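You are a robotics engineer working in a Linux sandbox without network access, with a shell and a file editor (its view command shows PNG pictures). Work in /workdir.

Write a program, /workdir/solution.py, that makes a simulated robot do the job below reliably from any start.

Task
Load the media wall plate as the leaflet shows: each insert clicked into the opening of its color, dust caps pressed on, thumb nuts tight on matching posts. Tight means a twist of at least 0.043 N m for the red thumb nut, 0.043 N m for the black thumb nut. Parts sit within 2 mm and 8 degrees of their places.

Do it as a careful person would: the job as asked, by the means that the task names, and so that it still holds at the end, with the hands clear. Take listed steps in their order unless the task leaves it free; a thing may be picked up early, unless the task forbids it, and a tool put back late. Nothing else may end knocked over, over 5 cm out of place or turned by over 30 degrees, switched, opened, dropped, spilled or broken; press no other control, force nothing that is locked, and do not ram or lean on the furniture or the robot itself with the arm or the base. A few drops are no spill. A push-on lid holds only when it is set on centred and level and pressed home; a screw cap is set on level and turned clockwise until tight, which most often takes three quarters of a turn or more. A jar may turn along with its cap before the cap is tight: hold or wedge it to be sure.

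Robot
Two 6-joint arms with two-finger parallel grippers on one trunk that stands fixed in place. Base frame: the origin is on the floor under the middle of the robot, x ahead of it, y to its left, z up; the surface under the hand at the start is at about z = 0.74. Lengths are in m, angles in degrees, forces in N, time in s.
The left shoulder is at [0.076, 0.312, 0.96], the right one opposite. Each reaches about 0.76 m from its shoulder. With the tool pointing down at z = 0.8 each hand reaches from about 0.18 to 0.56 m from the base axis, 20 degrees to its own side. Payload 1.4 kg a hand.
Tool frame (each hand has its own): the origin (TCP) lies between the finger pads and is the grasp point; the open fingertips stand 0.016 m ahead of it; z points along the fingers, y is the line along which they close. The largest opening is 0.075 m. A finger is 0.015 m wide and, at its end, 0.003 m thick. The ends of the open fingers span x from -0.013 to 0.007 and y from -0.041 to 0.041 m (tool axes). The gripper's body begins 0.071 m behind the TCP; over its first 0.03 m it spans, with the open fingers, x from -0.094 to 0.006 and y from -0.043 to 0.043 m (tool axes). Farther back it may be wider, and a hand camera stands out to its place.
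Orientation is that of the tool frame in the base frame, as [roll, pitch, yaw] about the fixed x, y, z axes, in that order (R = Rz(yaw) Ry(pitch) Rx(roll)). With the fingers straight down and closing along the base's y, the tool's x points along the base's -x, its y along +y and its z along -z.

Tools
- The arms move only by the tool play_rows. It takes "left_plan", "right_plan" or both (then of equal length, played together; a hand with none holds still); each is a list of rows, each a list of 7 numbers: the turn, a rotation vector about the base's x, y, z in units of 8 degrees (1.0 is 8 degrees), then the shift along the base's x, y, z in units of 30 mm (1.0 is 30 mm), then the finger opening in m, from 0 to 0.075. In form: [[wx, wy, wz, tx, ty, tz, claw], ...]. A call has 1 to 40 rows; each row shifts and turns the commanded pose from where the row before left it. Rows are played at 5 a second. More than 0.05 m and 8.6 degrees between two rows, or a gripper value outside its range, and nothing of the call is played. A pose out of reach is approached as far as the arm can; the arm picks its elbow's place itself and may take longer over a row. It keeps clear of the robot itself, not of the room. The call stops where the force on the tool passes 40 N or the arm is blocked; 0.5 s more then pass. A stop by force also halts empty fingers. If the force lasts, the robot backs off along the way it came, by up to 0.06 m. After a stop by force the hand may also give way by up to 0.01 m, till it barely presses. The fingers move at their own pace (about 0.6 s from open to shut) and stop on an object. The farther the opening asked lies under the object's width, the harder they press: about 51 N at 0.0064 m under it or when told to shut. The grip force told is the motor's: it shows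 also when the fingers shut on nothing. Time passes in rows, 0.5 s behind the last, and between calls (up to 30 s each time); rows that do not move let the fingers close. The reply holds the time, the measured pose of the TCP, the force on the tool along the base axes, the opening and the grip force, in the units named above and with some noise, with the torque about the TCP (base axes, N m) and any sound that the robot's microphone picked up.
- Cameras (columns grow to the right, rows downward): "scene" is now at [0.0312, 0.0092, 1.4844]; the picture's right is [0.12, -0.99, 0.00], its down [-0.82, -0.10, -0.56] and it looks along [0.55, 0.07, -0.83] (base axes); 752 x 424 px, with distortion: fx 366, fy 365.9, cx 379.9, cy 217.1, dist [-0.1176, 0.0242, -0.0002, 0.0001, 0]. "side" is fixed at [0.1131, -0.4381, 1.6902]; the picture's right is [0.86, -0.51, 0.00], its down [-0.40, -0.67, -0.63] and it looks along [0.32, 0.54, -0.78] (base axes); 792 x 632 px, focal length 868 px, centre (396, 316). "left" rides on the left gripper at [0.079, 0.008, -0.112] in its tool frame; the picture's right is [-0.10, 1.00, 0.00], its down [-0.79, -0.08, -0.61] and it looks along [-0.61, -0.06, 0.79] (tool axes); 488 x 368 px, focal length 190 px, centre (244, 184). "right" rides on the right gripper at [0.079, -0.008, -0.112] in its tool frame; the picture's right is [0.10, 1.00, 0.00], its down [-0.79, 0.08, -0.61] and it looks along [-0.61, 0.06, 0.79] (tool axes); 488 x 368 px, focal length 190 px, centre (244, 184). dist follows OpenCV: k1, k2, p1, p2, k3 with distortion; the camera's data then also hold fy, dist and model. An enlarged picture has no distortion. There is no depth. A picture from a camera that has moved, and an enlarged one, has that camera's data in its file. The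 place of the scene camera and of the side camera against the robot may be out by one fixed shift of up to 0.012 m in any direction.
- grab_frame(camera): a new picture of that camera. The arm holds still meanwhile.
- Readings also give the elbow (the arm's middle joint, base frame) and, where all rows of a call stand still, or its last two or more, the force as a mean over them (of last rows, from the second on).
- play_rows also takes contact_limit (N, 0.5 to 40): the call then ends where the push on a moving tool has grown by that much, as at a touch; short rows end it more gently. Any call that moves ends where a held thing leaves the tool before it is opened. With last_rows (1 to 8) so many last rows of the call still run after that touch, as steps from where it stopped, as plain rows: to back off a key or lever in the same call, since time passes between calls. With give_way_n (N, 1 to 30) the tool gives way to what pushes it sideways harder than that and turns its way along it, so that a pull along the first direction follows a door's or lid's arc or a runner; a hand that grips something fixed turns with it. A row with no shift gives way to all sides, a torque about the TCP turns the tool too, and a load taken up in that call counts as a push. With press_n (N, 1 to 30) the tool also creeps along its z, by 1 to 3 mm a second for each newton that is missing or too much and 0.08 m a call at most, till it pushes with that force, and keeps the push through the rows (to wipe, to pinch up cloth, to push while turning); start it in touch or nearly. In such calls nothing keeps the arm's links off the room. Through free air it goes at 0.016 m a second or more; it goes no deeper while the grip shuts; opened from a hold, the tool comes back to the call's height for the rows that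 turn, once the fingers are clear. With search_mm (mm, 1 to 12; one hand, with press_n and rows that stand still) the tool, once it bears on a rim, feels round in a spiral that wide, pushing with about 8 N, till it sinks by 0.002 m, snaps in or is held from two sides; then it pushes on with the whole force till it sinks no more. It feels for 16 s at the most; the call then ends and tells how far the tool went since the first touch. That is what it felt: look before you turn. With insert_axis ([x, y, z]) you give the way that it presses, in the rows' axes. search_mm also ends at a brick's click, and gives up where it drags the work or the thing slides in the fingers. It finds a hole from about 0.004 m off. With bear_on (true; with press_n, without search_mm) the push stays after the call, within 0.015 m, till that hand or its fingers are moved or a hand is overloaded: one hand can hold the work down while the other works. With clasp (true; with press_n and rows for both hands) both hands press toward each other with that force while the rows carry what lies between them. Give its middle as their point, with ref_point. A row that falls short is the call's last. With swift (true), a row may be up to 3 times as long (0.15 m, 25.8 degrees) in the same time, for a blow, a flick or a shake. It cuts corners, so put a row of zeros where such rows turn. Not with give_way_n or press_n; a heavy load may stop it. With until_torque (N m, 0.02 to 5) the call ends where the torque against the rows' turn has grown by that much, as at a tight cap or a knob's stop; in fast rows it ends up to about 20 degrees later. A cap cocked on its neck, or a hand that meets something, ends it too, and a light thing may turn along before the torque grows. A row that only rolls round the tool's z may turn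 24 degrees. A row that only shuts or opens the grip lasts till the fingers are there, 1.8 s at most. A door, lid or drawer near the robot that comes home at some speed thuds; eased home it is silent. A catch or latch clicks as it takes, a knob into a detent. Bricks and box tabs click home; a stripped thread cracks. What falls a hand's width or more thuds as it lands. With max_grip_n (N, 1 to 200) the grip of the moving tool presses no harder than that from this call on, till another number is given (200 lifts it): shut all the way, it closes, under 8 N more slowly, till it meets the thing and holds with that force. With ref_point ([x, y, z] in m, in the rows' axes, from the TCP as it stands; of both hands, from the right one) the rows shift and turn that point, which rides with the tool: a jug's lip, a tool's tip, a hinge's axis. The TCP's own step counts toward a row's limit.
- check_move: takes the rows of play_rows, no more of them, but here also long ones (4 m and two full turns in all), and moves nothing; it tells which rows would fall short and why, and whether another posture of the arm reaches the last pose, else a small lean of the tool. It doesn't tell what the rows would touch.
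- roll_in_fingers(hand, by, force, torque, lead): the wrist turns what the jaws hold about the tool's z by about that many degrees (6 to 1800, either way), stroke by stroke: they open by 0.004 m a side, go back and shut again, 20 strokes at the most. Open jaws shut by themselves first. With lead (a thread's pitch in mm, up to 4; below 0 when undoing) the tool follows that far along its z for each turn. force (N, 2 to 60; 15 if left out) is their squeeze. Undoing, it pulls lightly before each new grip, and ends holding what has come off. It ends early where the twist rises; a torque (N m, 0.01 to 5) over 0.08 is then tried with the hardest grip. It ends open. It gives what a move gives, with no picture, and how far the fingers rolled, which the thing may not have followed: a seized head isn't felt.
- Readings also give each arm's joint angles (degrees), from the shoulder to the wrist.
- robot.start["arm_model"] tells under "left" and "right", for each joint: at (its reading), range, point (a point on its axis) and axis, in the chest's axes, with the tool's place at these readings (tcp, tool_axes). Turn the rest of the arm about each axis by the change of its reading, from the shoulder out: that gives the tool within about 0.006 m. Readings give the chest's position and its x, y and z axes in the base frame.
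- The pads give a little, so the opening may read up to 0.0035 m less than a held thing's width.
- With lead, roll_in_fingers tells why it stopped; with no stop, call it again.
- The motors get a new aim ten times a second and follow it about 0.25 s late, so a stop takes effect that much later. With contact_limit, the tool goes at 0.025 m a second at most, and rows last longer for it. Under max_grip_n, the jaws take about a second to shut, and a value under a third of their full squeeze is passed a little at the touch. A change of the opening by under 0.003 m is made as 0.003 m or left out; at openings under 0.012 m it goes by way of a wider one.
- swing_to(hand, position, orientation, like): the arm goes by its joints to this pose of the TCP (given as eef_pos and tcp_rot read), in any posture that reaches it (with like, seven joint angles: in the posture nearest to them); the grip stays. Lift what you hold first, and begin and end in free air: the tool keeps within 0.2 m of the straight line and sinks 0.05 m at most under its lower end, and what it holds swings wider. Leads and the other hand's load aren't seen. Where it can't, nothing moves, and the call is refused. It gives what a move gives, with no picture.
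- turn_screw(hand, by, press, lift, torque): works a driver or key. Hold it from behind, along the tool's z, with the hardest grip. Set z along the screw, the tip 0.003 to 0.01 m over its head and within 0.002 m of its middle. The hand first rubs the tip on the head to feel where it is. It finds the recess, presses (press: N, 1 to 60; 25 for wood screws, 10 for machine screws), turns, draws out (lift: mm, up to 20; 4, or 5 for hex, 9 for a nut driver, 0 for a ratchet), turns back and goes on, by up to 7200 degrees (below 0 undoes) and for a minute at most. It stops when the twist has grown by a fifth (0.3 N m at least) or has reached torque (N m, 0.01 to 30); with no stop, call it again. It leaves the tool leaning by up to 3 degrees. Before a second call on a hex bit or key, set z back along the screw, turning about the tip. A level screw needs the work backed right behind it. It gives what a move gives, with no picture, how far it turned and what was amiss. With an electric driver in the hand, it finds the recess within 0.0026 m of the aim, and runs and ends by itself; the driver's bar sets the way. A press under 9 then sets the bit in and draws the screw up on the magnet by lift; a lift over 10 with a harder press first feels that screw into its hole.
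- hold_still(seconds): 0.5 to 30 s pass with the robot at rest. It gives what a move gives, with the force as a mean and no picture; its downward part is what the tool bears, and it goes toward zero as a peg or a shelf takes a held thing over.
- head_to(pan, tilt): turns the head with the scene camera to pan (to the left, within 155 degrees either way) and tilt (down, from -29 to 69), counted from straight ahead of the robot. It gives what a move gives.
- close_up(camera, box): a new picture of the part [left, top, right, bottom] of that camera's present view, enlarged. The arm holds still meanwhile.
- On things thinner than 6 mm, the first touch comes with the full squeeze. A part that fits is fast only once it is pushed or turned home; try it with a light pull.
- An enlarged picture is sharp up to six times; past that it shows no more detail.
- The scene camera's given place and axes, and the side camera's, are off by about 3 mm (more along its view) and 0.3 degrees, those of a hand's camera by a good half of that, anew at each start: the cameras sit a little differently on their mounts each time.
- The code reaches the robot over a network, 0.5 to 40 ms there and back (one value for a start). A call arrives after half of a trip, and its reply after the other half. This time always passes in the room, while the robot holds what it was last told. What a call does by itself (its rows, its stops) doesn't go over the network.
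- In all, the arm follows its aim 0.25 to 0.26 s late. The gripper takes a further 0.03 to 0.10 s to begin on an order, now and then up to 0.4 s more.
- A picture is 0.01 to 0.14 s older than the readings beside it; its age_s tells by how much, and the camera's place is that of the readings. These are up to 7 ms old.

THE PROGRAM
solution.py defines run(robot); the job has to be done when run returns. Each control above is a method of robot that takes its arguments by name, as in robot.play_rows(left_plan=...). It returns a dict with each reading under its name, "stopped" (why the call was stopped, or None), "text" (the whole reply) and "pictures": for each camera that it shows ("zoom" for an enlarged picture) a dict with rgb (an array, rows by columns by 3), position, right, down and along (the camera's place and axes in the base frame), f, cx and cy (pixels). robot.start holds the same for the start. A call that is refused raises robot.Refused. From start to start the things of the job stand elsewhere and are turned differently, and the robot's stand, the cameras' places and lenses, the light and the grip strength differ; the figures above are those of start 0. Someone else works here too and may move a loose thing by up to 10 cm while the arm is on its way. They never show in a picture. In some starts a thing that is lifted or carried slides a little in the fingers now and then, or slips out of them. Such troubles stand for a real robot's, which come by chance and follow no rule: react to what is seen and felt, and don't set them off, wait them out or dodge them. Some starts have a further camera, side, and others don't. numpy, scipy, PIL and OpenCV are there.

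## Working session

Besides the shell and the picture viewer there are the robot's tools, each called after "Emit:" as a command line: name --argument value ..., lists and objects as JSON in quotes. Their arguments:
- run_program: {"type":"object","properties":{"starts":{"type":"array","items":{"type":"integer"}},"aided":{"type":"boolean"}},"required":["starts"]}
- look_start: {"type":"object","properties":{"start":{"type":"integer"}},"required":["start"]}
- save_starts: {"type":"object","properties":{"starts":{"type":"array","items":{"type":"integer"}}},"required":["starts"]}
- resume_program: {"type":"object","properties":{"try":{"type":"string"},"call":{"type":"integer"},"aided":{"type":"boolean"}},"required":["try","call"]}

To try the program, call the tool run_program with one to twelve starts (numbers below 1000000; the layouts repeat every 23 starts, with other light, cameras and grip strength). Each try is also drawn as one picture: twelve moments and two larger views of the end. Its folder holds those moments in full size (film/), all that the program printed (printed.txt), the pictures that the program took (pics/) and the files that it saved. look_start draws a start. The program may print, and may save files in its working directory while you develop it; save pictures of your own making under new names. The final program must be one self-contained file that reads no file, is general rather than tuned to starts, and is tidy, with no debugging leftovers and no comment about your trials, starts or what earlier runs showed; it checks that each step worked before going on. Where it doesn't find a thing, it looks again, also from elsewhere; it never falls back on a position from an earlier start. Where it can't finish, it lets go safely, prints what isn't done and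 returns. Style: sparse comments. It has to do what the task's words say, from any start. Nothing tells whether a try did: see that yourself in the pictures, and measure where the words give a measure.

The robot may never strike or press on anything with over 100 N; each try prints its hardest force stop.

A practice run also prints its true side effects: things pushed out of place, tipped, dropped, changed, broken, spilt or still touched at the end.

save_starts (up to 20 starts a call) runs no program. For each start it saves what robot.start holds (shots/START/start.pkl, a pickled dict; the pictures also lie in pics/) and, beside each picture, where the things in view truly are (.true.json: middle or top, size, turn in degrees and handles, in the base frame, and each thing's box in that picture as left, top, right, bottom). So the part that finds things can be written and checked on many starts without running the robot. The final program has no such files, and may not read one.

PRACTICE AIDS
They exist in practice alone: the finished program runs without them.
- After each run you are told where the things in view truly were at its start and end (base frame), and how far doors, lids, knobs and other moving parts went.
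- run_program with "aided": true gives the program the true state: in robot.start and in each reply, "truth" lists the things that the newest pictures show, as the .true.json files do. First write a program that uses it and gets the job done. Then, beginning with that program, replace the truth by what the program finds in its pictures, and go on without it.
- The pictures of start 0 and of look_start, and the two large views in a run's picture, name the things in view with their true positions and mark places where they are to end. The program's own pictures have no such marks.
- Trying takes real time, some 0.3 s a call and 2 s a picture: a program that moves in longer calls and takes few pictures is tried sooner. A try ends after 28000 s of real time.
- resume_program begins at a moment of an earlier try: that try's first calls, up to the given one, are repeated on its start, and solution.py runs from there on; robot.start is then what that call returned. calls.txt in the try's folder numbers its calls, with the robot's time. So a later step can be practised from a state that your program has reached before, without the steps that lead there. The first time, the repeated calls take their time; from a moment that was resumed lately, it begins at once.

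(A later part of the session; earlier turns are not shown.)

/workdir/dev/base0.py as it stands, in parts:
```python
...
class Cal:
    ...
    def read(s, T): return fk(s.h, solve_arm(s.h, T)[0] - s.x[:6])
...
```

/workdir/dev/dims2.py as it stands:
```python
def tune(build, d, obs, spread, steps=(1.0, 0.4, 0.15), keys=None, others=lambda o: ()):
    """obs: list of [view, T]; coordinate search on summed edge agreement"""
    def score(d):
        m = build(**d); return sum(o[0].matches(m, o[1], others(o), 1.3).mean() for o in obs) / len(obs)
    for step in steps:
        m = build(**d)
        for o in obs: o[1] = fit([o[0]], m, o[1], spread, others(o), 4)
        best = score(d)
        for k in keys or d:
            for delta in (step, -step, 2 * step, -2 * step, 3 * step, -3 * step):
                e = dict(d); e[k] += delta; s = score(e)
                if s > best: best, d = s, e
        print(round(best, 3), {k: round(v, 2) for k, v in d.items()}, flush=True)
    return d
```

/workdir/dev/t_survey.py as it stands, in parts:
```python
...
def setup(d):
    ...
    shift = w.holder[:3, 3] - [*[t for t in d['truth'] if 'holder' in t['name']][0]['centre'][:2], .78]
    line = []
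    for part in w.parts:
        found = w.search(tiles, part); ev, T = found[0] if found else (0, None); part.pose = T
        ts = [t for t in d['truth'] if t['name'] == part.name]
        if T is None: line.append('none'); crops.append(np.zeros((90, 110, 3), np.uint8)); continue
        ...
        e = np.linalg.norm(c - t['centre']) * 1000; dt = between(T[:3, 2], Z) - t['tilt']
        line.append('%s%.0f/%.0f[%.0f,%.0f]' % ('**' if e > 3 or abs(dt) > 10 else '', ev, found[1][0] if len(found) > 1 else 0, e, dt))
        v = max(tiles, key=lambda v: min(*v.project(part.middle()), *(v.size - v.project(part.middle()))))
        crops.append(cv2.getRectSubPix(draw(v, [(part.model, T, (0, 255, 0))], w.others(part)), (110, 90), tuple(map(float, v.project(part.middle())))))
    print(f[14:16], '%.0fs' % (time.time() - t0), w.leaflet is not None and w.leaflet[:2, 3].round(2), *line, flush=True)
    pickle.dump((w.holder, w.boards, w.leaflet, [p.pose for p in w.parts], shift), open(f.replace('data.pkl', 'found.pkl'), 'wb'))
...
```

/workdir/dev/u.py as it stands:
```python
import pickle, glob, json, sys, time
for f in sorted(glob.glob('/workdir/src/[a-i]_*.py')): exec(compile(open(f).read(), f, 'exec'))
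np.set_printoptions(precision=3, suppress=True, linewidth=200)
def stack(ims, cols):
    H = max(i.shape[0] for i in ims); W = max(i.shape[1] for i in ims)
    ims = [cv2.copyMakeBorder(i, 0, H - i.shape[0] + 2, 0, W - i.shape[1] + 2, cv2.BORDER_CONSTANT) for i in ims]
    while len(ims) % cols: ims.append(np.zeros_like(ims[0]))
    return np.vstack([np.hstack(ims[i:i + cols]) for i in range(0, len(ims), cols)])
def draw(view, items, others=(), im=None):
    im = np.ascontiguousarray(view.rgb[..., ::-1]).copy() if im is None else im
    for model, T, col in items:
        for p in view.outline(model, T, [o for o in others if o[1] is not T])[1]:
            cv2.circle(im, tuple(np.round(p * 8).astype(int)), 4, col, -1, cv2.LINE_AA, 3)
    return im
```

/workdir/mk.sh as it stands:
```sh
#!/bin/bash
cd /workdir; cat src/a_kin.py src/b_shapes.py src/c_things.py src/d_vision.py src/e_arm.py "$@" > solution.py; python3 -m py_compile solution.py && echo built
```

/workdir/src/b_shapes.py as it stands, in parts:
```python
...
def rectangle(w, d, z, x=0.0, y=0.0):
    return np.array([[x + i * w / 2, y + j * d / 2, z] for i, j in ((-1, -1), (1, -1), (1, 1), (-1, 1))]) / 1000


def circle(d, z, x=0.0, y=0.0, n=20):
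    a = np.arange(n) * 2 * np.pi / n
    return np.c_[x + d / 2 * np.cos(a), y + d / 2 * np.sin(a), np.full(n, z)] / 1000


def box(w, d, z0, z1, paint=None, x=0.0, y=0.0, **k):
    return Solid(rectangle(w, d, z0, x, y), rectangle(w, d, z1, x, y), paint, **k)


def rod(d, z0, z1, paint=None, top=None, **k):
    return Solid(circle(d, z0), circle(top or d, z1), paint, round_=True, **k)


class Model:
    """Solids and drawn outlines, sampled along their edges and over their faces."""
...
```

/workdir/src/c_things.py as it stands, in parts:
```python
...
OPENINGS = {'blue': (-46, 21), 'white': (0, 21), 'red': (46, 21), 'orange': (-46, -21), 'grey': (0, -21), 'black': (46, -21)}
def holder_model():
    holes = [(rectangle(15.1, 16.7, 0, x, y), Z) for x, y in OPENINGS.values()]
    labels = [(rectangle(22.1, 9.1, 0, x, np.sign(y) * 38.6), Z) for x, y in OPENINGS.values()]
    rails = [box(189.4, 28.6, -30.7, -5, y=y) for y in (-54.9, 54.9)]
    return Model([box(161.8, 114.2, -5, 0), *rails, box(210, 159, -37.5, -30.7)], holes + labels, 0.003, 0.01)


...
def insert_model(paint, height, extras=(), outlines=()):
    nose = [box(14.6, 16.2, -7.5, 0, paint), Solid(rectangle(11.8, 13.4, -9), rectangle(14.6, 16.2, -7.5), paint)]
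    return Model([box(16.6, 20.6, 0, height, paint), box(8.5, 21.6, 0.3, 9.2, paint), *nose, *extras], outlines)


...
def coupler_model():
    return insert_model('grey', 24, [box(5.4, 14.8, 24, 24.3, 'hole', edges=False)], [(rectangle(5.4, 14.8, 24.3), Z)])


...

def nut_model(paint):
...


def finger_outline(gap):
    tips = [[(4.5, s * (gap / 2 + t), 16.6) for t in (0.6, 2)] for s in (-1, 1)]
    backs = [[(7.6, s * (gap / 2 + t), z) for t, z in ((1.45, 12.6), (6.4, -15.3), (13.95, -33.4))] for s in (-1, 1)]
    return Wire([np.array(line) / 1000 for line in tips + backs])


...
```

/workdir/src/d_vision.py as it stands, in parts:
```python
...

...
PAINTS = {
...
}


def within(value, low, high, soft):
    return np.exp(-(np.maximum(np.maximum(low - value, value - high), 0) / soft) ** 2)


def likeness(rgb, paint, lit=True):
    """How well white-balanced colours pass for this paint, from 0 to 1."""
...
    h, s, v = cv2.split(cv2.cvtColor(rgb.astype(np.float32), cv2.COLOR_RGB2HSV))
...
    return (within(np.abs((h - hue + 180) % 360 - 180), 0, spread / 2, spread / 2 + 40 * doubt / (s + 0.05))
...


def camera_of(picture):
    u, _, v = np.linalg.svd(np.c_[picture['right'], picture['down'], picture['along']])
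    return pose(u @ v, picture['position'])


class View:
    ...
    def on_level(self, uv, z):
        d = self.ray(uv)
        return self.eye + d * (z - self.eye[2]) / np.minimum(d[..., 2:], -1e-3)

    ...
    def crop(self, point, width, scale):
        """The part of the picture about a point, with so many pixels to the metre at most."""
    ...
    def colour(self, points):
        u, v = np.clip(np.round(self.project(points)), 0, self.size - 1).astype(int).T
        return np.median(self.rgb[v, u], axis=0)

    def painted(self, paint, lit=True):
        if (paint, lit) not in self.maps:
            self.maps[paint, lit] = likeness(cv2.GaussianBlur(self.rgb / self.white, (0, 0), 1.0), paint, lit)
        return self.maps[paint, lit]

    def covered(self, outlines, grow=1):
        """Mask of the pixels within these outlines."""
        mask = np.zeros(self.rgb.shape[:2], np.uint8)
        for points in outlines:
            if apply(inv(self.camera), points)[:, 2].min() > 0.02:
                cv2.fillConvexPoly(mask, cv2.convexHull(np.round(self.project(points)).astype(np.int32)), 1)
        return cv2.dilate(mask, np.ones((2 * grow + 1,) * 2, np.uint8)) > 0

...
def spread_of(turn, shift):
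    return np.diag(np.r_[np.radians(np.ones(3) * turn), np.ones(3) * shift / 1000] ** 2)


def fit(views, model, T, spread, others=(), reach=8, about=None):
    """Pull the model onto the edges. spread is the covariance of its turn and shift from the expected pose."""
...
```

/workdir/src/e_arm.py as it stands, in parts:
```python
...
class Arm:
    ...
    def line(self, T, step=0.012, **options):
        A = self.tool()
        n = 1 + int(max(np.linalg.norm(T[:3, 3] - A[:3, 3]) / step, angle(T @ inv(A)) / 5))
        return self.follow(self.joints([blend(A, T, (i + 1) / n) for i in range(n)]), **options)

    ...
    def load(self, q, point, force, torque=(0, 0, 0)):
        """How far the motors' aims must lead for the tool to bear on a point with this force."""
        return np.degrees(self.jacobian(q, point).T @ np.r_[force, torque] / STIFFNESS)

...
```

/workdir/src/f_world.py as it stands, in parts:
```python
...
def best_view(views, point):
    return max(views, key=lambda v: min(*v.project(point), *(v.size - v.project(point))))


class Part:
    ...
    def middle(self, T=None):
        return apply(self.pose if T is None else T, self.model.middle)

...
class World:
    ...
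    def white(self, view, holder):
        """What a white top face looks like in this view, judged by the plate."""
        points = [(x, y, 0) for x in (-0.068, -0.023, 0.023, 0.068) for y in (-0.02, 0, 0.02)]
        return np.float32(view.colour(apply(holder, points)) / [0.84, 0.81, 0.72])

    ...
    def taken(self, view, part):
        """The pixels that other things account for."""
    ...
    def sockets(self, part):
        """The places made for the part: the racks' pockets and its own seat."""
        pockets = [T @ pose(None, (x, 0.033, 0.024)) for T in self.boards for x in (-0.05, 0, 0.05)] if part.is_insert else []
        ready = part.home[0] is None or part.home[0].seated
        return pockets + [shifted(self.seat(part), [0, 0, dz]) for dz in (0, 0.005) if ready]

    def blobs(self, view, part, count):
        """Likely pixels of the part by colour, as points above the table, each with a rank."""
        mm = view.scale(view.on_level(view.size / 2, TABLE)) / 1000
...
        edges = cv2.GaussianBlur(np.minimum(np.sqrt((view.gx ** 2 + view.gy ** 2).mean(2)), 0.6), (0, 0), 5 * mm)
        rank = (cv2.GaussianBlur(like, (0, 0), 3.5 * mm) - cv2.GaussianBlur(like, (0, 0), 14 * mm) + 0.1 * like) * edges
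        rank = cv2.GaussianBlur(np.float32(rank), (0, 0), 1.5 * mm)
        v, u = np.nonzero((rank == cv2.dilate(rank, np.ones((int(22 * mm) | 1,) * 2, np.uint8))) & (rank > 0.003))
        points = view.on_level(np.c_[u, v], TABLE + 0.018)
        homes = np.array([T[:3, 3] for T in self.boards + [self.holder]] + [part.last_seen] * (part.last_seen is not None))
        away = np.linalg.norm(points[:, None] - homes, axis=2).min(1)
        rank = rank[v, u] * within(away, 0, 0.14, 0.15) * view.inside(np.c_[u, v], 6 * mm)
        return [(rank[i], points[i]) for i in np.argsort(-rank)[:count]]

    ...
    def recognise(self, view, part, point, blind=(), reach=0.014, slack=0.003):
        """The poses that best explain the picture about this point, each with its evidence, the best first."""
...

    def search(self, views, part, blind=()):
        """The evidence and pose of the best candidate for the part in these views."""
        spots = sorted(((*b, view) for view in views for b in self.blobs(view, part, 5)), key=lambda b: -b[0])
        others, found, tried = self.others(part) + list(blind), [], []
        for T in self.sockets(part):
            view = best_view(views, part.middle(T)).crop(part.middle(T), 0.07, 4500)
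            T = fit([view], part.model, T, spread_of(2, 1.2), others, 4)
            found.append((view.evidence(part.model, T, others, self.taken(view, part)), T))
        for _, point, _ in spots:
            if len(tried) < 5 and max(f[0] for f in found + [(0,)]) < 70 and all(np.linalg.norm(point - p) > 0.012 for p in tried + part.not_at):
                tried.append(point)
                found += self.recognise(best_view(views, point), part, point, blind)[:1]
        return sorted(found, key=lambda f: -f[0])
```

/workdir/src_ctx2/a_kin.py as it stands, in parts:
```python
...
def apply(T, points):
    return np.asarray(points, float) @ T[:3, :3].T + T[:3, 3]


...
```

View /tmp/a.png

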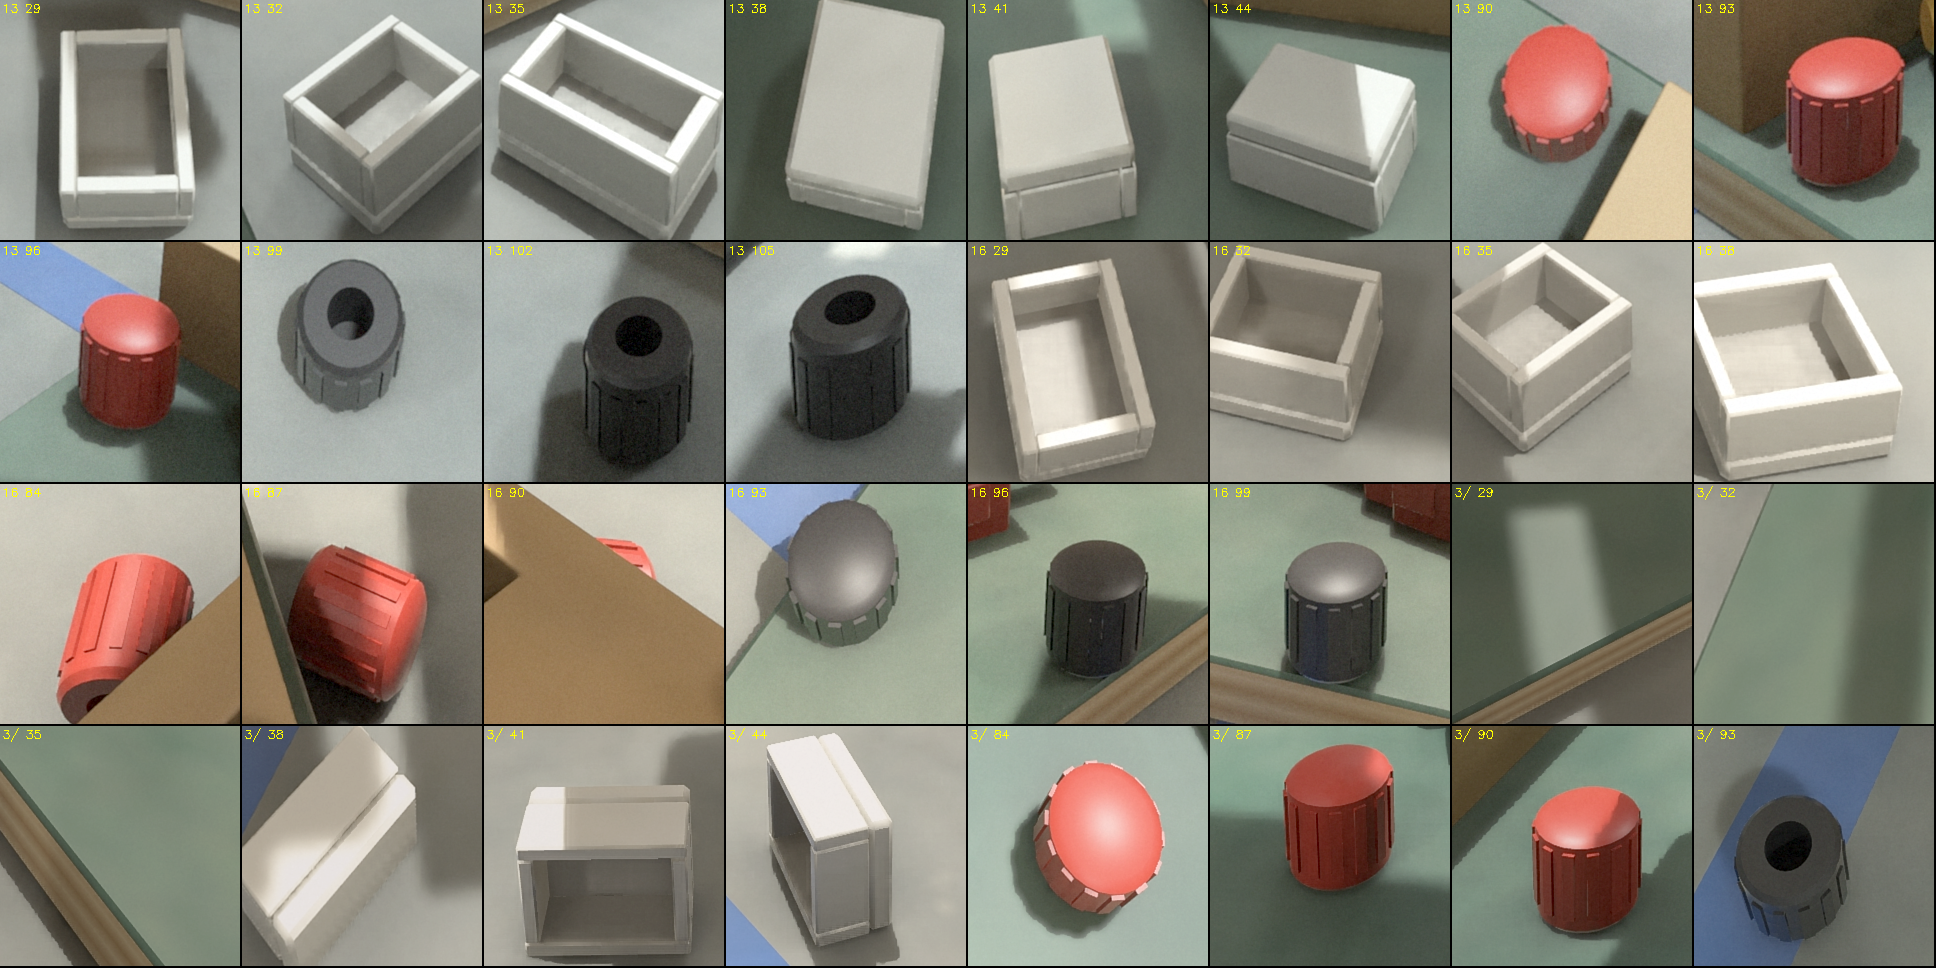

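```bash
cd /workdir
python3 - <<'E'
s=open('src/d_vision.py').read()
a=s.index('# Hue and its spread'); b=s.index('def within')
s=s[:a]+'''# Hue and its spread (degrees), then the ranges of saturation and brightness of faces that look sideways and up.
PAINTS = {
    'red': (4, 10, (0.45, 1, 0.14, 2), (0.45, 1, 0.4, 2)),
    'orange': (22, 5, (0.62, 1, 0.25, 2), (0.5, 1, 0.4, 2)),
    'blue': (222, 12, (0.28, 1, 0.15, 0.55), (0.4, 1, 0.3, 0.72)),
    'brass': (40, 12, (0.45, 1, 0.15, 2), (0.3, 1, 0.3, 2)),
    'white': (0, 360, (0, 0.2, 0.24, 2), (0, 0.06, 0.74, 2)),
    'grey': (0, 360, (0, 0.2, 0.2, 0.45), (0, 0.09, 0.42, 0.73)),
    'black': (0, 360, (0, 0.4, 0, 0.16), (0, 0.06, 0.17, 0.43)),
    'hole': (0, 360, (0, 1, 0, 0.12), (0, 1, 0, 0.2)),
}


'''+s[b:]
a=s.index('    hue, spread, saturation, above'); b=s.index('def camera_of')
s=s[:a]+'''    hue, spread, *ranges = PAINTS[paint]
    h, s, v = cv2.split(cv2.cvtColor(rgb.astype(np.float32), cv2.COLOR_RGB2HSV))
    doubt = 0.008 / (v + 0.02)
    return (within(np.abs((h - hue + 180) % 360 - 180), 0, spread / 2, spread / 2 + 40 * doubt / (s + 0.05))
            * within(s, *ranges[int(lit)][:2], 0.035 + 0.1 * s + doubt) * within(v, *ranges[int(lit)][2:], 0.03 + 0.07 * v))


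'''+s[b:]
open('src/d_vision.py','w').write(s)
s=open('src/c_things.py').read()
s=s.replace("insert_model('grey', 24, outlines=[(rectangle(5.4, 14.8, 24), Z)])","insert_model('grey', 24, [box(5.4, 14.8, 24, 24.3, 'hole', edges=False)], [(rectangle(5.4, 14.8, 24.3), Z)])")
a=s.index('def nut_model'); b=s.index('def finger_outline')
s=s[:a]+'''def nut_model(paint):
    body = [rod(13.4, 0, 1, paint, 15.1), rod(15.1, 1, 14.6, paint), rod(15.8, 2.5, 13.4, paint, edges='outline')]
    dome = [rod(15.1, 14.6, 15.5, paint, 11, edges='outline'), rod(11, 15.5, 16, paint, 4, edges='outline')]
    return Model([*body, *dome, rod(6.7, -0.3, 0, 'hole', edges=False)], [(circle(6.7, -0.3), -Z)], spots=0.0013)


'''+s[b:]
open('src/c_things.py','w').write(s)
s=open('src/f_world.py').read()
s=s.replace('''        like = view.painted(part.paint) * ~self.taken(view, part)
''','''        side, top = view.painted(part.paint, False), view.painted(part.paint)
        like = np.maximum(top, side * (side.mean() < 0.2)) * ~self.taken(view, part)
''')
open('src/f_world.py','w').write(s)
E
cat > dev/both.sh <<'E'
export OMP_NUM_THREADS=1 OPENBLAS_NUM_THREADS=1; cd /workdir
timeout 560 python3 dev/t_survey.py '016_start*' /tmp/b.png > /tmp/b.txt 2>&1 & timeout 560 python3 dev/t_survey.py '017_start*' /tmp/a.png; wait; cat /tmp/b.txt
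E
bash dev/both.sh
```

```text
1/ 14s [0.7  0.06] 68/67[1,1] 72/-68[1,1] 121/-63[1,-0] 90/-35[1,0] 163/-52[1,-0] 35/-47[2,1] 139/-6[1,1] 111/-6[1,-1] 117/0[1,1] 106/0[1,1]
14 19s [0.71 0.01] 67/67[1,1] 63/62[2,1] 90/10[1,-0] 51/4[2,0] 63/63[2,0] 119/-17[1,-0] 135/0[1,-0] 112/0[2,2] 112/0[1,0] 107/0[1,1]
15 18s [ 0.7  -0.02] 59/57[1,1] 58/58[2,1] 138/5[0,0] 74/-103[2,1] 48/48[1,1] 122/-55[1,-1] 129/0[1,1] 82/0[1,0] 58/22[1,0] 91/0[0,1]
16 14s [0.7  0.06] 65/64[1,1] 70/-73[1,1] 30/-18[1,1] 89/-96[1,0] 151/-66[1,0] 164/-57[1,0] 145/0[1,-0] 122/-7[1,-0] 27/13[2,-0] 86/0[1,1]
17 16s [ 0.68 -0.04] 76/6[2,0] 69/69[3,0] 146/11[1,0] **83/-95[3,0] 68/68[1,1] 171/-54[1,0] **127/0[3,-1] 170/0[2,1] 80/0[2,1] 100/0[2,2]
18 16s [0.7 0.1] 70/4[1,1] 68/68[1,1] 38/26[1,1] 83/-95[1,1] 183/-64[0,0] 141/-53[0,-0] 127/0[0,1] 110/0[1,-2] 124/0[0,1] **7/-22[544,1]
19 12s [0.71 0.16] 72/15[3,1] 77/-56[2,1] 40/25[1,1] **89/-67[3,0] 49/49[1,1] **12/-59[5,-21] 147/0[1,1] 129/4[1,1] 123/0[1,0] 94/0[1,1]
2/ 21s [0.7  0.02] 57/56[1,1] 68/68[1,1] 101/2[1,0] 79/-101[1,1] 182/-21[0,0] **-41/-51[491,-90] 119/54[1,0] **55/54[329,1] **54/12[3,-89] 98/1[0,1]
23 21s [0.7  0.15] 45/5[1,1] 53/52[1,1] **1/-0[517,-1] 83/-87[1,1] 149/-66[2,0] 158/-48[1,-0] **48/5[253,-36] **28/5[439,-36] 105/0[1,-1] 88/0[1,0]
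28 13s [0.71 0.06] 69/31[1,0] 75/-63[2,0] 157/-68[1,-1] 81/-114[2,0] 88/-58[1,-0] **-53/-54[474,-89] 131/-42[1,0] 85/-42[1,0] 107/0[1,1] 100/0[1,1]
32 13s [0.72 0.25] 76/17[2,1] 79/-58[2,1] 116/14[1,-0] 93/-91[2,0] 160/-38[1,0] **-59/-64[497,-0] 120/0[1,1] **58/58[266,-89] 123/0[0,0] 99/0[1,1]
35 20s [0.69 0.14] 60/59[1,1] 58/57[1,1] 70/12[1,0] **66/58[470,90] 157/-62[1,-1] **-61/-64[381,-89] 136/0[2,0] 151/0[1,1] 69/5[1,1] **-25/-29[639,0]
0/ 11s [0.69 0.16] 87/30[1,0] 94/-78[2,0] 155/-67[1,-1] 103/-97[2,0] 167/-68[0,-0] 184/-37[1,-0] 139/0[1,1] 108/0[1,-1] 111/0[0,-0] 90/-5[0,1]
10 11s [0.7 0.1] 75/8[0,0] 71/-78[1,0] 170/-61[0,-0] 77/-77[0,0] 184/-65[0,0] 143/-55[1,-0] 130/0[0,-0] 81/0[1,1] 83/0[1,1] 97/-26[1,1]
11 10s [0.7  0.08] 77/12[1,0] 75/-69[1,1] 142/-62[0,0] 83/-74[1,0] 160/-63[0,-0] 195/-52[1,-0] 155/0[1,1] 126/0[1,0] 83/0[1,1] 77/0[1,1]
12 21s [0.7  0.14] 70/69[0,0] 61/61[1,1] **77/4[16,-0] **65/65[418,90] 168/-56[1,0] 190/-58[0,0] 149/0[0,0] 137/0[1,0] 69/7[1,1] 49/-4[1,0]
13 12s [0.7  0.02] 76/28[1,1] 81/-65[1,0] 49/49[1,1] 91/-71[1,0] 79/-62[1,1] 160/-57[1,-0] 153/0[1,0] 112/-20[1,-1] 112/0[0,1] 94/0[0,-0]
3/ 12s [0.7  0.08] 93/28[1,1] 92/-73[1,1] 175/-61[1,-0] 87/-83[1,0] 188/-59[1,0] 170/-59[0,-0] 129/0[1,-1] 117/0[1,-0] 122/0[1,1] 98/0[0,-1]
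4/ 14s [ 0.71 -0.08] 67/67[0,1] 80/-63[0,0] 189/-59[1,0] 80/-79[0,0] 209/-53[0,0] 170/-47[1,-0] 140/0[1,1] 143/0[1,1] 95/0[1,1] 115/0[1,1]
5/ 14s [0.71 0.06] 75/17[1,0] 81/-77[1,0] 170/-61[1,-1] 95/-97[1,0] 101/-60[0,-0] **-31/-53[71,-0] 91/0[0,1] 144/0[0,0] 110/0[0,1] **0/-38[88,130]
6/ 13s [0.68 0.13] 90/23[0,0] 88/-77[0,1] 188/-64[0,-0] 102/-97[0,0] 197/-48[0,0] 204/-54[1,-0] 143/0[1,1] 161/0[0,0] 89/0[0,1] 56/-14[0,1]
7/ 11s [0.7  0.16] 92/34[1,0] 97/-67[1,0] 158/-17[2,0] 100/-72[1,0] 79/-69[1,1] 83/-30[2,-0] 122/0[1,2] 149/0[1,0] 122/0[1,1] 102/0[1,2]
8/ 10s [0.71 0.14] 84/22[1,0] 84/-53[1,0] 121/-57[1,0] 100/-34[1,0] 184/-20[1,-0] 68/68[1,1] 117/0[0,0] 131/0[1,0] 121/0[1,-0] 101/0[1,1]
9/ 11s [0.72 0.25] 88/27[1,0] 90/-68[1,0] 129/-21[1,-0] 106/-92[1,0] 190/-40[1,0] 157/-50[1,-1] 130/0[0,1] 162/0[1,1] 121/0[1,1] 111/3[1,1]
```

```bash
cd /workdir && cat > /tmp/t11.py <<'E'
__name__='x'
exec(open('/workdir/dev/t_survey.py').read())
ims=[]
for f,k in (('017_start2',5),('017_start28',5),('017_start32',5),('017_start35',5),('017_start19',5),('017_start2',7),('017_start32',7),('017_start18',9)):
    f=f'runs/{f}/data.pkl'; d = pickle.load(open(f, 'rb')); w, tiles = setup(d)
    _,_,_,poses,shift=pickle.load(open(f.replace('data','found'),'rb'))
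    for p,T in list(zip(w.parts,poses))[:k]: p.pose=T
    p=w.parts[k]; ts=[np.array(t['centre'])+shift for t in d['truth'] if t['name']==p.name]
    c=max(ts,key=lambda c:min(np.linalg.norm(c-q.middle()) for q in w.parts[:k]))
    spots=sorted((b for v in tiles for b in w.blobs(v,p,5)),key=lambda b:-b[0])
    v=best_view(tiles,c); r=w.recognise(v,p,c)
    print(f[14:16],p.name,[(round(a,3),int(1000*np.linalg.norm(b-c))) for a,b in spots[:8]],[(round(e),int(1000*np.linalg.norm(p.middle(T)-c))) for e,T in r[:3]])
    cv=v.crop(c,.1,3000); im=draw(cv,[(p.model,r[0][1],(0,255,0))] if r else [])
    like=np.dstack([cv.painted(p.paint,False),cv.painted(p.paint),w.taken(cv,p)*.6]); ims.append(np.vstack([im,(like*255).astype(np.uint8)]))
cv2.imwrite('/tmp/a.png',stack(ims,8))
E
python3 /tmp/t11.py
```

```text
2/ black speaker post [(np.float64(0.241), 530), (np.float64(0.238), 37), (np.float64(0.215), 26), (np.float64(0.205), 27), (np.float64(0.199), 26), (np.float64(0.191), 18), (np.float64(0.167), 19), (np.float64(0.163), 163)] [(169, 0), (169, 0), (100, 3)]
28 black speaker post [(np.float64(0.242), 71), (np.float64(0.215), 66), (np.float64(0.209), 63), (np.float64(0.202), 83), (np.float64(0.197), 83), (np.float64(0.188), 66), (np.float64(0.182), 63), (np.float64(0.173), 408)] [(174, 0), (174, 0), (93, 3)]
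32 black speaker post [(np.float64(0.277), 51), (np.float64(0.269), 51), (np.float64(0.194), 390), (np.float64(0.185), 499), (np.float64(0.176), 391), (np.float64(0.175), 166), (np.float64(0.174), 124), (np.float64(0.168), 501)] [(92, 0), (31, 4), (5, 2)]
35 black speaker post [(np.float64(0.196), 92), (np.float64(0.191), 92), (np.float64(0.191), 340), (np.float64(0.183), 339), (np.float64(0.174), 24), (np.float64(0.164), 469), (np.float64(0.16), 23), (np.float64(0.158), 480)] []
19 black speaker post [(np.float64(0.266), 43), (np.float64(0.2), 498), (np.float64(0.187), 493), (np.float64(0.185), 18), (np.float64(0.174), 19), (np.float64(0.16), 436), (np.float64(0.142), 19), (np.float64(0.141), 17)] [(135, 1), (61, 3), (30, 3)]
2/ dust cap [(np.float64(0.179), 10), (np.float64(0.159), 416), (np.float64(0.148), 415), (np.float64(0.115), 433), (np.float64(0.09), 410), (np.float64(0.082), 461), (np.float64(0.078), 461), (np.float64(0.063), 364)] [(55, 1), (53, 1), (40, 4)]
32 dust cap [(np.float64(0.145), 381), (np.float64(0.137), 7), (np.float64(0.128), 11), (np.float64(0.101), 396), (np.float64(0.077), 377), (np.float64(0.071), 441), (np.float64(0.071), 579), (np.float64(0.067), 569)] []
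18 black thumb nut [(np.float64(0.202), 152), (np.float64(0.201), 158), (np.float64(0.196), 152), (np.float64(0.195), 158), (np.float64(0.189), 158), (np.float64(0.188), 543), (np.float64(0.187), 158), (np.float64(0.169), 99)] [(34, 0), (33, 15), (33, 15)]
```

View /tmp/a.png

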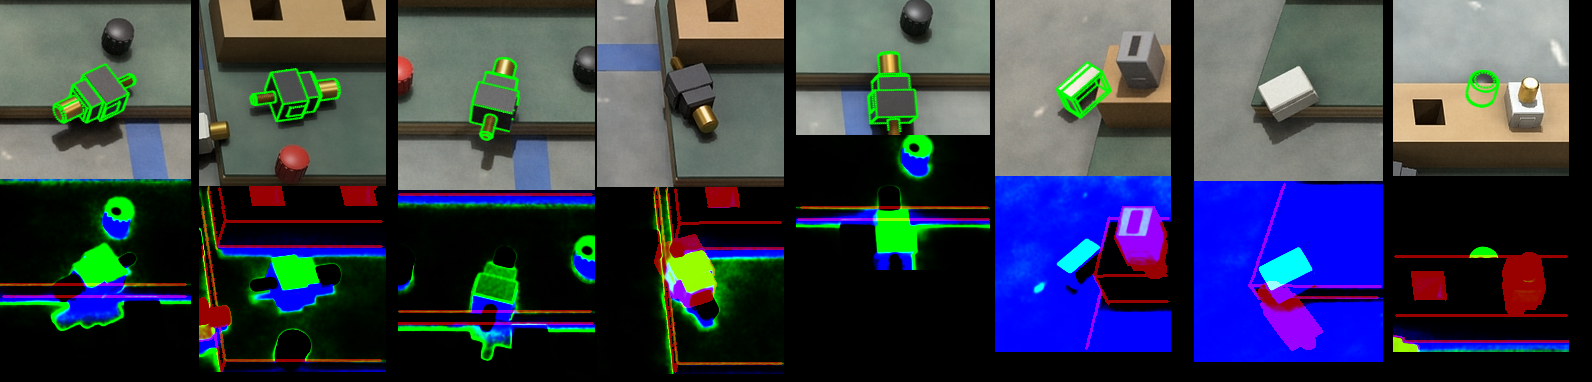

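```bash
cd /workdir && python3 - <<'E'
s=open('src/f_world.py').read()
a=s.index("        side, top = view.painted(part.paint, False)"); b=s.index("        points = view.on_level(np.c_[u, v]")
s=s[:a]+'''        like = view.painted(part.paint, part.paint != 'grey')
        like = cv2.morphologyEx(like, cv2.MORPH_OPEN, np.ones((int(2.5 * mm) | 1,) * 2, np.uint8)) * ~self.taken(view, part)
        rank = cv2.GaussianBlur(like, (0, 0), 3.5 * mm) - cv2.GaussianBlur(like, (0, 0), 14 * mm)
        v, u = np.nonzero((rank == cv2.dilate(rank, np.ones((int(22 * mm) | 1,) * 2, np.uint8))) & (rank > 0.05))
'''+s[b:]
a=s.index("    def search(self")
s=s[:a]+'''    def in_socket(self, views, part, blind=()):
        others, found = self.others(part) + list(blind), [(0, None)]
        for T in self.sockets(part):
            view = best_view(views, part.middle(T)).crop(part.middle(T), 0.07, 4500)
            T = fit([view], part.model, T, spread_of(2, 1.2), others, 4)
            found.append((view.evidence(part.model, T, others, self.taken(view, part)), T))
        return max(found, key=lambda f: f[0])

    def search(self, views, part, blind=()):
        """The evidence and pose of the best candidate for the part in these views."""
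        found, tried = [self.in_socket(views, part, blind)], []
        for _, point in sorted((blob for view in views for blob in self.blobs(view, part, 6)), key=lambda b: -b[0]):
            if len(tried) < 6 and max(f[0] for f in found) < 80 and all(np.linalg.norm(point - p) > 0.012 for p in tried + part.not_at):
                tried.append(point)
                found += self.recognise(best_view(views, point), part, point, blind)[:1]
        return max(found, key=lambda f: f[0])

    def find_parts(self, views, parts):
        """Place these parts afresh; those that stand out best come first and account for their pixels."""
        for part in parts:
            part.pose = None
        for part in parts:
            evidence, T = self.in_socket(views, part)
            part.pose = T if evidence > 35 else None
        for part in sorted(parts, key=lambda p: (p.paint == 'grey', not p.is_insert, not p.has_rods)):
            if part.pose is None:
                evidence, T = self.search(views, part)
                part.pose = T if evidence > 18 else None
'''
s=s.replace('''        return np.float32(view.colour(apply(holder, points)) / [0.84, 0.81, 0.72])''','''        label = np.array([(x, np.sign(OPENINGS['grey'][1]) * 0.0386, 0) for x in (-0.006, 0, 0.006)])
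        return np.float32(np.maximum(view.colour(apply(holder, points)) / [0.84, 0.81, 0.72], view.colour(apply(holder, label)) / [0.73, 0.76, 0.78]))''')
open('src/f_world.py','w').write(s)
s=open('src/d_vision.py').read()
s=s.replace('''            self.maps[paint, lit] = likeness(cv2.GaussianBlur(self.rgb / self.white, (0, 0), 1.0), paint, lit)
''','''            rgb = self.rgb / self.white
            rgb = np.where(self.rgb > 248, rgb.max(2, keepdims=True), rgb)
            self.maps[paint, lit] = likeness(cv2.GaussianBlur(rgb, (0, 0), 1.0), paint, lit)
''')
open('src/d_vision.py','w').write(s)
s=open('dev/t_survey.py').read()
s=s.replace("    line = []\n","    line = []; w.find_parts(tiles, w.parts)\n")
s=s.replace("        found = w.search(tiles, part); ev, T = found[0] if found else (0, None); part.pose = T\n","        T = part.pose\n")
s=s.replace("        line.append('%s%.0f/%.0f[%.0f,%.0f]' % ('**' if e > 3 or abs(dt) > 10 else '', ev, found[1][0] if len(found) > 1 else 0, e, dt))\n","")
s=s.replace("        crops.append(cv2.getRect","        cv = v.crop(part.middle(), .08, 4500); ev = cv.evidence(part.model, T, w.others(part), w.taken(cv, part))\n        line.append('**%.0f[%.0f,%.0f]' % (ev, e, dt) if e > 4 or abs(dt) > 10 else '%.0f' % ev)\n        crops.append(cv2.getRect")
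s=s.replace("w.leaflet is not None and w.leaflet[:2, 3].round(2), ","")
open('dev/t_survey.py','w').write(s)
E
bash dev/both.sh
```

```text
1/ 13s 68 71 121 90 163 35 139 84 118 106
14 8s 67 63 none 51 62 117 134 115 113 107
15 10s 59 58 none 74 48 116 81 127 57 91
16 15s 69 69 33 88 151 163 146 none 27 86
17 8s 76 69 147 83 68 172 127 170 79 100
18 9s 70 68 38 83 182 141 118 126 124 35
19 5s 71 77 39 89 49 137 146 129 119 94
2/ 14s 57 68 **30[212,0] 79 183 170 120 **63[532,1] **53[3,-89] 98
23 6s 64 65 110 83 152 163 124 128 105 88
28 8s 47 74 165 81 89 178 132 85 108 100
32 11s 76 78 **38[182,1] 93 159 95 160 119 123 101
35 13s 59 58 70 58 158 179 135 150 69 49
0/ 9s 88 95 151 104 166 183 117 139 110 90
10 9s 80 77 165 86 184 147 132 132 81 110
11 10s 78 76 139 84 153 190 153 126 82 77
12 12s 70 60 **75[16,-0] 67 167 187 136 148 69 49
13 9s 76 81 48 92 79 160 153 **27[258,90] 111 none
3/ 11s 95 94 175 90 183 180 112 128 121 97
4/ 9s 68 81 188 82 205 166 141 140 94 114
5/ 9s 55 83 175 96 99 193 143 92 112 109
6/ 10s 90 88 188 102 196 202 143 160 88 57
7/ 8s 92 98 159 100 79 84 148 122 121 102
8/ 7s 83 84 119 100 183 68 130 120 121 100
9/ 9s 88 90 129 106 190 157 161 129 121 111
```

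```bash
cd /workdir && python3 - <<'E'
s=open('/tmp/t11.py').read()
a=s.index("for f,k in"); b=s.index("    f=f'runs")
s=s[:a]+"for f,k in eval(sys.argv[1]):\n"+s[b:]
s=s.replace("for p,T in list(zip(w.parts,poses))[:k]: p.pose=T","for p,T in zip(w.parts,poses): p.pose=T if T is not None and p is not w.parts[k] and any(t['name']==p.name and np.linalg.norm(p.middle(T)-shift-t['centre'])<.005 for t in d['truth']) else None")
s=s.replace("for q in w.parts[:k]","for q in w.parts if q.pose is not None").replace("(round(a,3),","(round(float(a),2),").replace("spots[:8]","spots[:6]")
open('dev/t_miss.py','w').write(s)
E
python3 dev/t_miss.py "(('017_start14',2),('017_start15',2),('017_start16',7),('017_start2',2),('017_start32',2),('016_start13',7),('016_start13',9),('016_start12',2))"
```

```text
14 white coax coupler [(0.57, 176), (0.45, 391), (0.43, 495), (0.42, 519), (0.41, 340), (0.39, 9)] [(89, 1), (82, 3), (81, 3)]
15 white coax coupler [(0.58, 184), (0.56, 224), (0.55, 224), (0.55, 184), (0.49, 223), (0.46, 191)] [(137, 0), (137, 0), (81, 3)]
16 dust cap [(0.46, 467), (0.46, 492), (0.45, 492), (0.42, 470), (0.4, 470), (0.36, 327)] [(123, 1), (118, 1), (34, 3)]
2/ white coax coupler [(0.66, 582), (0.57, 178), (0.56, 237), (0.54, 210), (0.51, 179), (0.49, 236)] [(104, 0), (103, 0), (78, 2)]
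32 white coax coupler [(0.54, 180), (0.53, 199), (0.51, 163), (0.45, 332), (0.4, 8), (0.4, 8)] [(117, 1), (96, 2), (67, 1)]
13 dust cap [(0.48, 397), (0.43, 350), (0.4, 528), (0.4, 528), (0.32, 297), (0.29, 536)] [(113, 0), (85, 6), (59, 6)]
13 black thumb nut [(0.49, 473), (0.48, 475), (0.48, 378), (0.46, 379), (0.45, 175), (0.45, 140)] [(94, 0), (55, 0), (46, 0)]
12 white coax coupler [(0.7, 10), (0.7, 10), (0.49, 107), (0.32, 162), (0.32, 189), (0.31, 178)] [(75, 15), (72, 1), (67, 3)]
```

View /tmp/a.png

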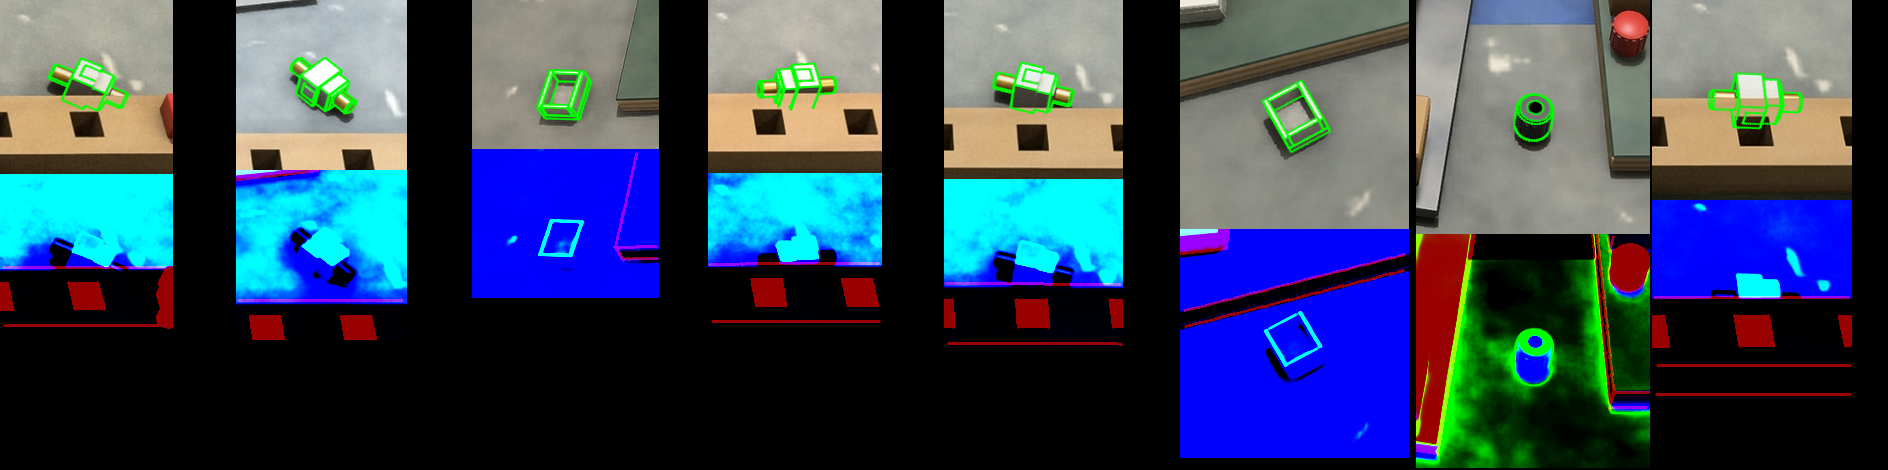

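```bash
cd /workdir && python3 - <<'E'
s=open('src/f_world.py').read()
a=s.index("        like = view.painted(part.paint, part.paint != 'grey')"); b=s.index("        v, u = np.nonzero((rank ==")
s=s[:a]+'''        free = ~self.taken(view, part)
        like = cv2.GaussianBlur(view.painted(part.paint) * free, (0, 0), 4 * mm)
        rank = view.corners(free, 4.5 * mm) * np.sqrt(np.minimum(like, 0.35))
        rank[view.covered([apply(self.holder, self.holder_model.points)])] *= 0.5
'''+s[b:]
s=s.replace("& (rank > 0.05))","& (rank > 0.01))").replace("len(tried) < 6","len(tried) < 8").replace("self.blobs(view, part, 6)","self.blobs(view, part, 8)")
s=s.replace("Likely pixels of the part by colour, as points above the table, each with a rank.","Where corners and colour hint at the part: points above the table, each with a rank.")
open('src/f_world.py','w').write(s)
s=open('src/d_vision.py').read()
s=s.replace('''    def covered(self''','''    def corners(self, mask, blur):
        """How much sharp edges of several directions gather about each pixel."""
        square = (self.gx ** 2 + self.gy ** 2).mean(2)
        weight = mask * square / (square ** 2 + 0.4 ** 4)
        xx, xy, yy = (cv2.GaussianBlur(np.float32(weight * (a * b).mean(2)), (0, 0), blur)
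                      for a, b in ((self.gx, self.gx), (self.gx, self.gy), (self.gy, self.gy)))
        return np.sqrt(np.maximum((xx + yy) / 2 - np.hypot((xx - yy) / 2, xy), 0))

    def covered(self''')
open('src/d_vision.py','w').write(s)
E
python3 dev/t_miss.py "(('017_start14',2),('017_start15',2),('017_start16',7),('017_start2',2),('017_start32',2),('016_start13',7),('016_start13',9),('016_start12',2))"; bash dev/both.sh
```

```text
14 white coax coupler [(0.22, 13), (0.22, 12), (0.14, 409), (0.13, 146), (0.12, 268), (0.12, 365)] [(89, 1), (82, 3), (81, 3)]
15 white coax coupler [(0.28, 18), (0.26, 16), (0.15, 60), (0.13, 405), (0.13, 108), (0.12, 107)] [(137, 0), (137, 0), (81, 3)]
16 dust cap [(0.24, 18), (0.23, 17), (0.23, 19), (0.22, 15), (0.16, 630), (0.13, 489)] [(123, 1), (118, 1), (34, 3)]
2/ white coax coupler [(0.27, 587), (0.26, 15), (0.22, 13), (0.19, 574), (0.16, 181), (0.12, 125)] [(104, 0), (103, 0), (78, 2)]
32 white coax coupler [(0.25, 14), (0.25, 14), (0.22, 13), (0.22, 25), (0.21, 13), (0.17, 119)] [(117, 1), (96, 2), (67, 1)]
13 dust cap [(0.2, 18), (0.2, 18), (0.14, 348), (0.12, 288), (0.12, 535), (0.12, 535)] [(113, 0), (85, 6), (59, 6)]
13 black thumb nut [(0.27, 350), (0.27, 350), (0.27, 10), (0.18, 72), (0.18, 440), (0.17, 72)] [(94, 0), (55, 0), (46, 0)]
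12 white coax coupler [(0.22, 14), (0.21, 14), (0.19, 14), (0.18, 14), (0.14, 162), (0.14, 163)] [(75, 15), (72, 1), (67, 3)]
1/ 10s 68 71 122 90 163 35 139 121 118 106
14 9s 67 63 90 51 62 115 134 112 113 107
15 7s 59 58 137 74 48 116 81 127 55 91
16 11s 69 69 33 88 152 163 146 122 27 86
17 8s 76 69 147 83 68 171 170 127 79 100
18 9s 70 68 38 83 181 142 122 118 124 none
19 7s 71 77 39 89 49 141 146 129 119 94
2/ 12s 57 68 104 79 164 170 119 54 **54[3,-89] 98
23 8s 64 65 110 83 151 163 125 128 105 88
28 10s 47 74 165 81 89 178 132 85 108 100
32 9s 76 78 117 93 159 95 119 160 123 100
35 15s 59 58 70 58 155 179 151 134 69 49
0/ 9s 88 95 151 104 166 183 116 139 110 90
10 9s 80 77 165 86 184 147 132 132 81 110
11 10s 78 76 139 84 153 190 126 153 82 77
12 15s 70 60 **73[16,-0] 67 166 186 148 136 69 50
13 7s 76 81 48 92 79 160 153 110 111 94
3/ 10s 95 94 175 90 183 180 118 127 121 97
4/ 10s 68 81 189 82 205 147 139 141 94 114
5/ 10s 55 83 175 96 99 189 143 92 112 109
6/ 13s 90 88 188 102 197 203 143 160 88 57
7/ 9s 92 98 144 100 79 88 119 148 121 102
8/ 9s 83 84 119 100 183 68 116 130 120 100
9/ 11s 88 90 129 106 190 157 129 161 121 111
```

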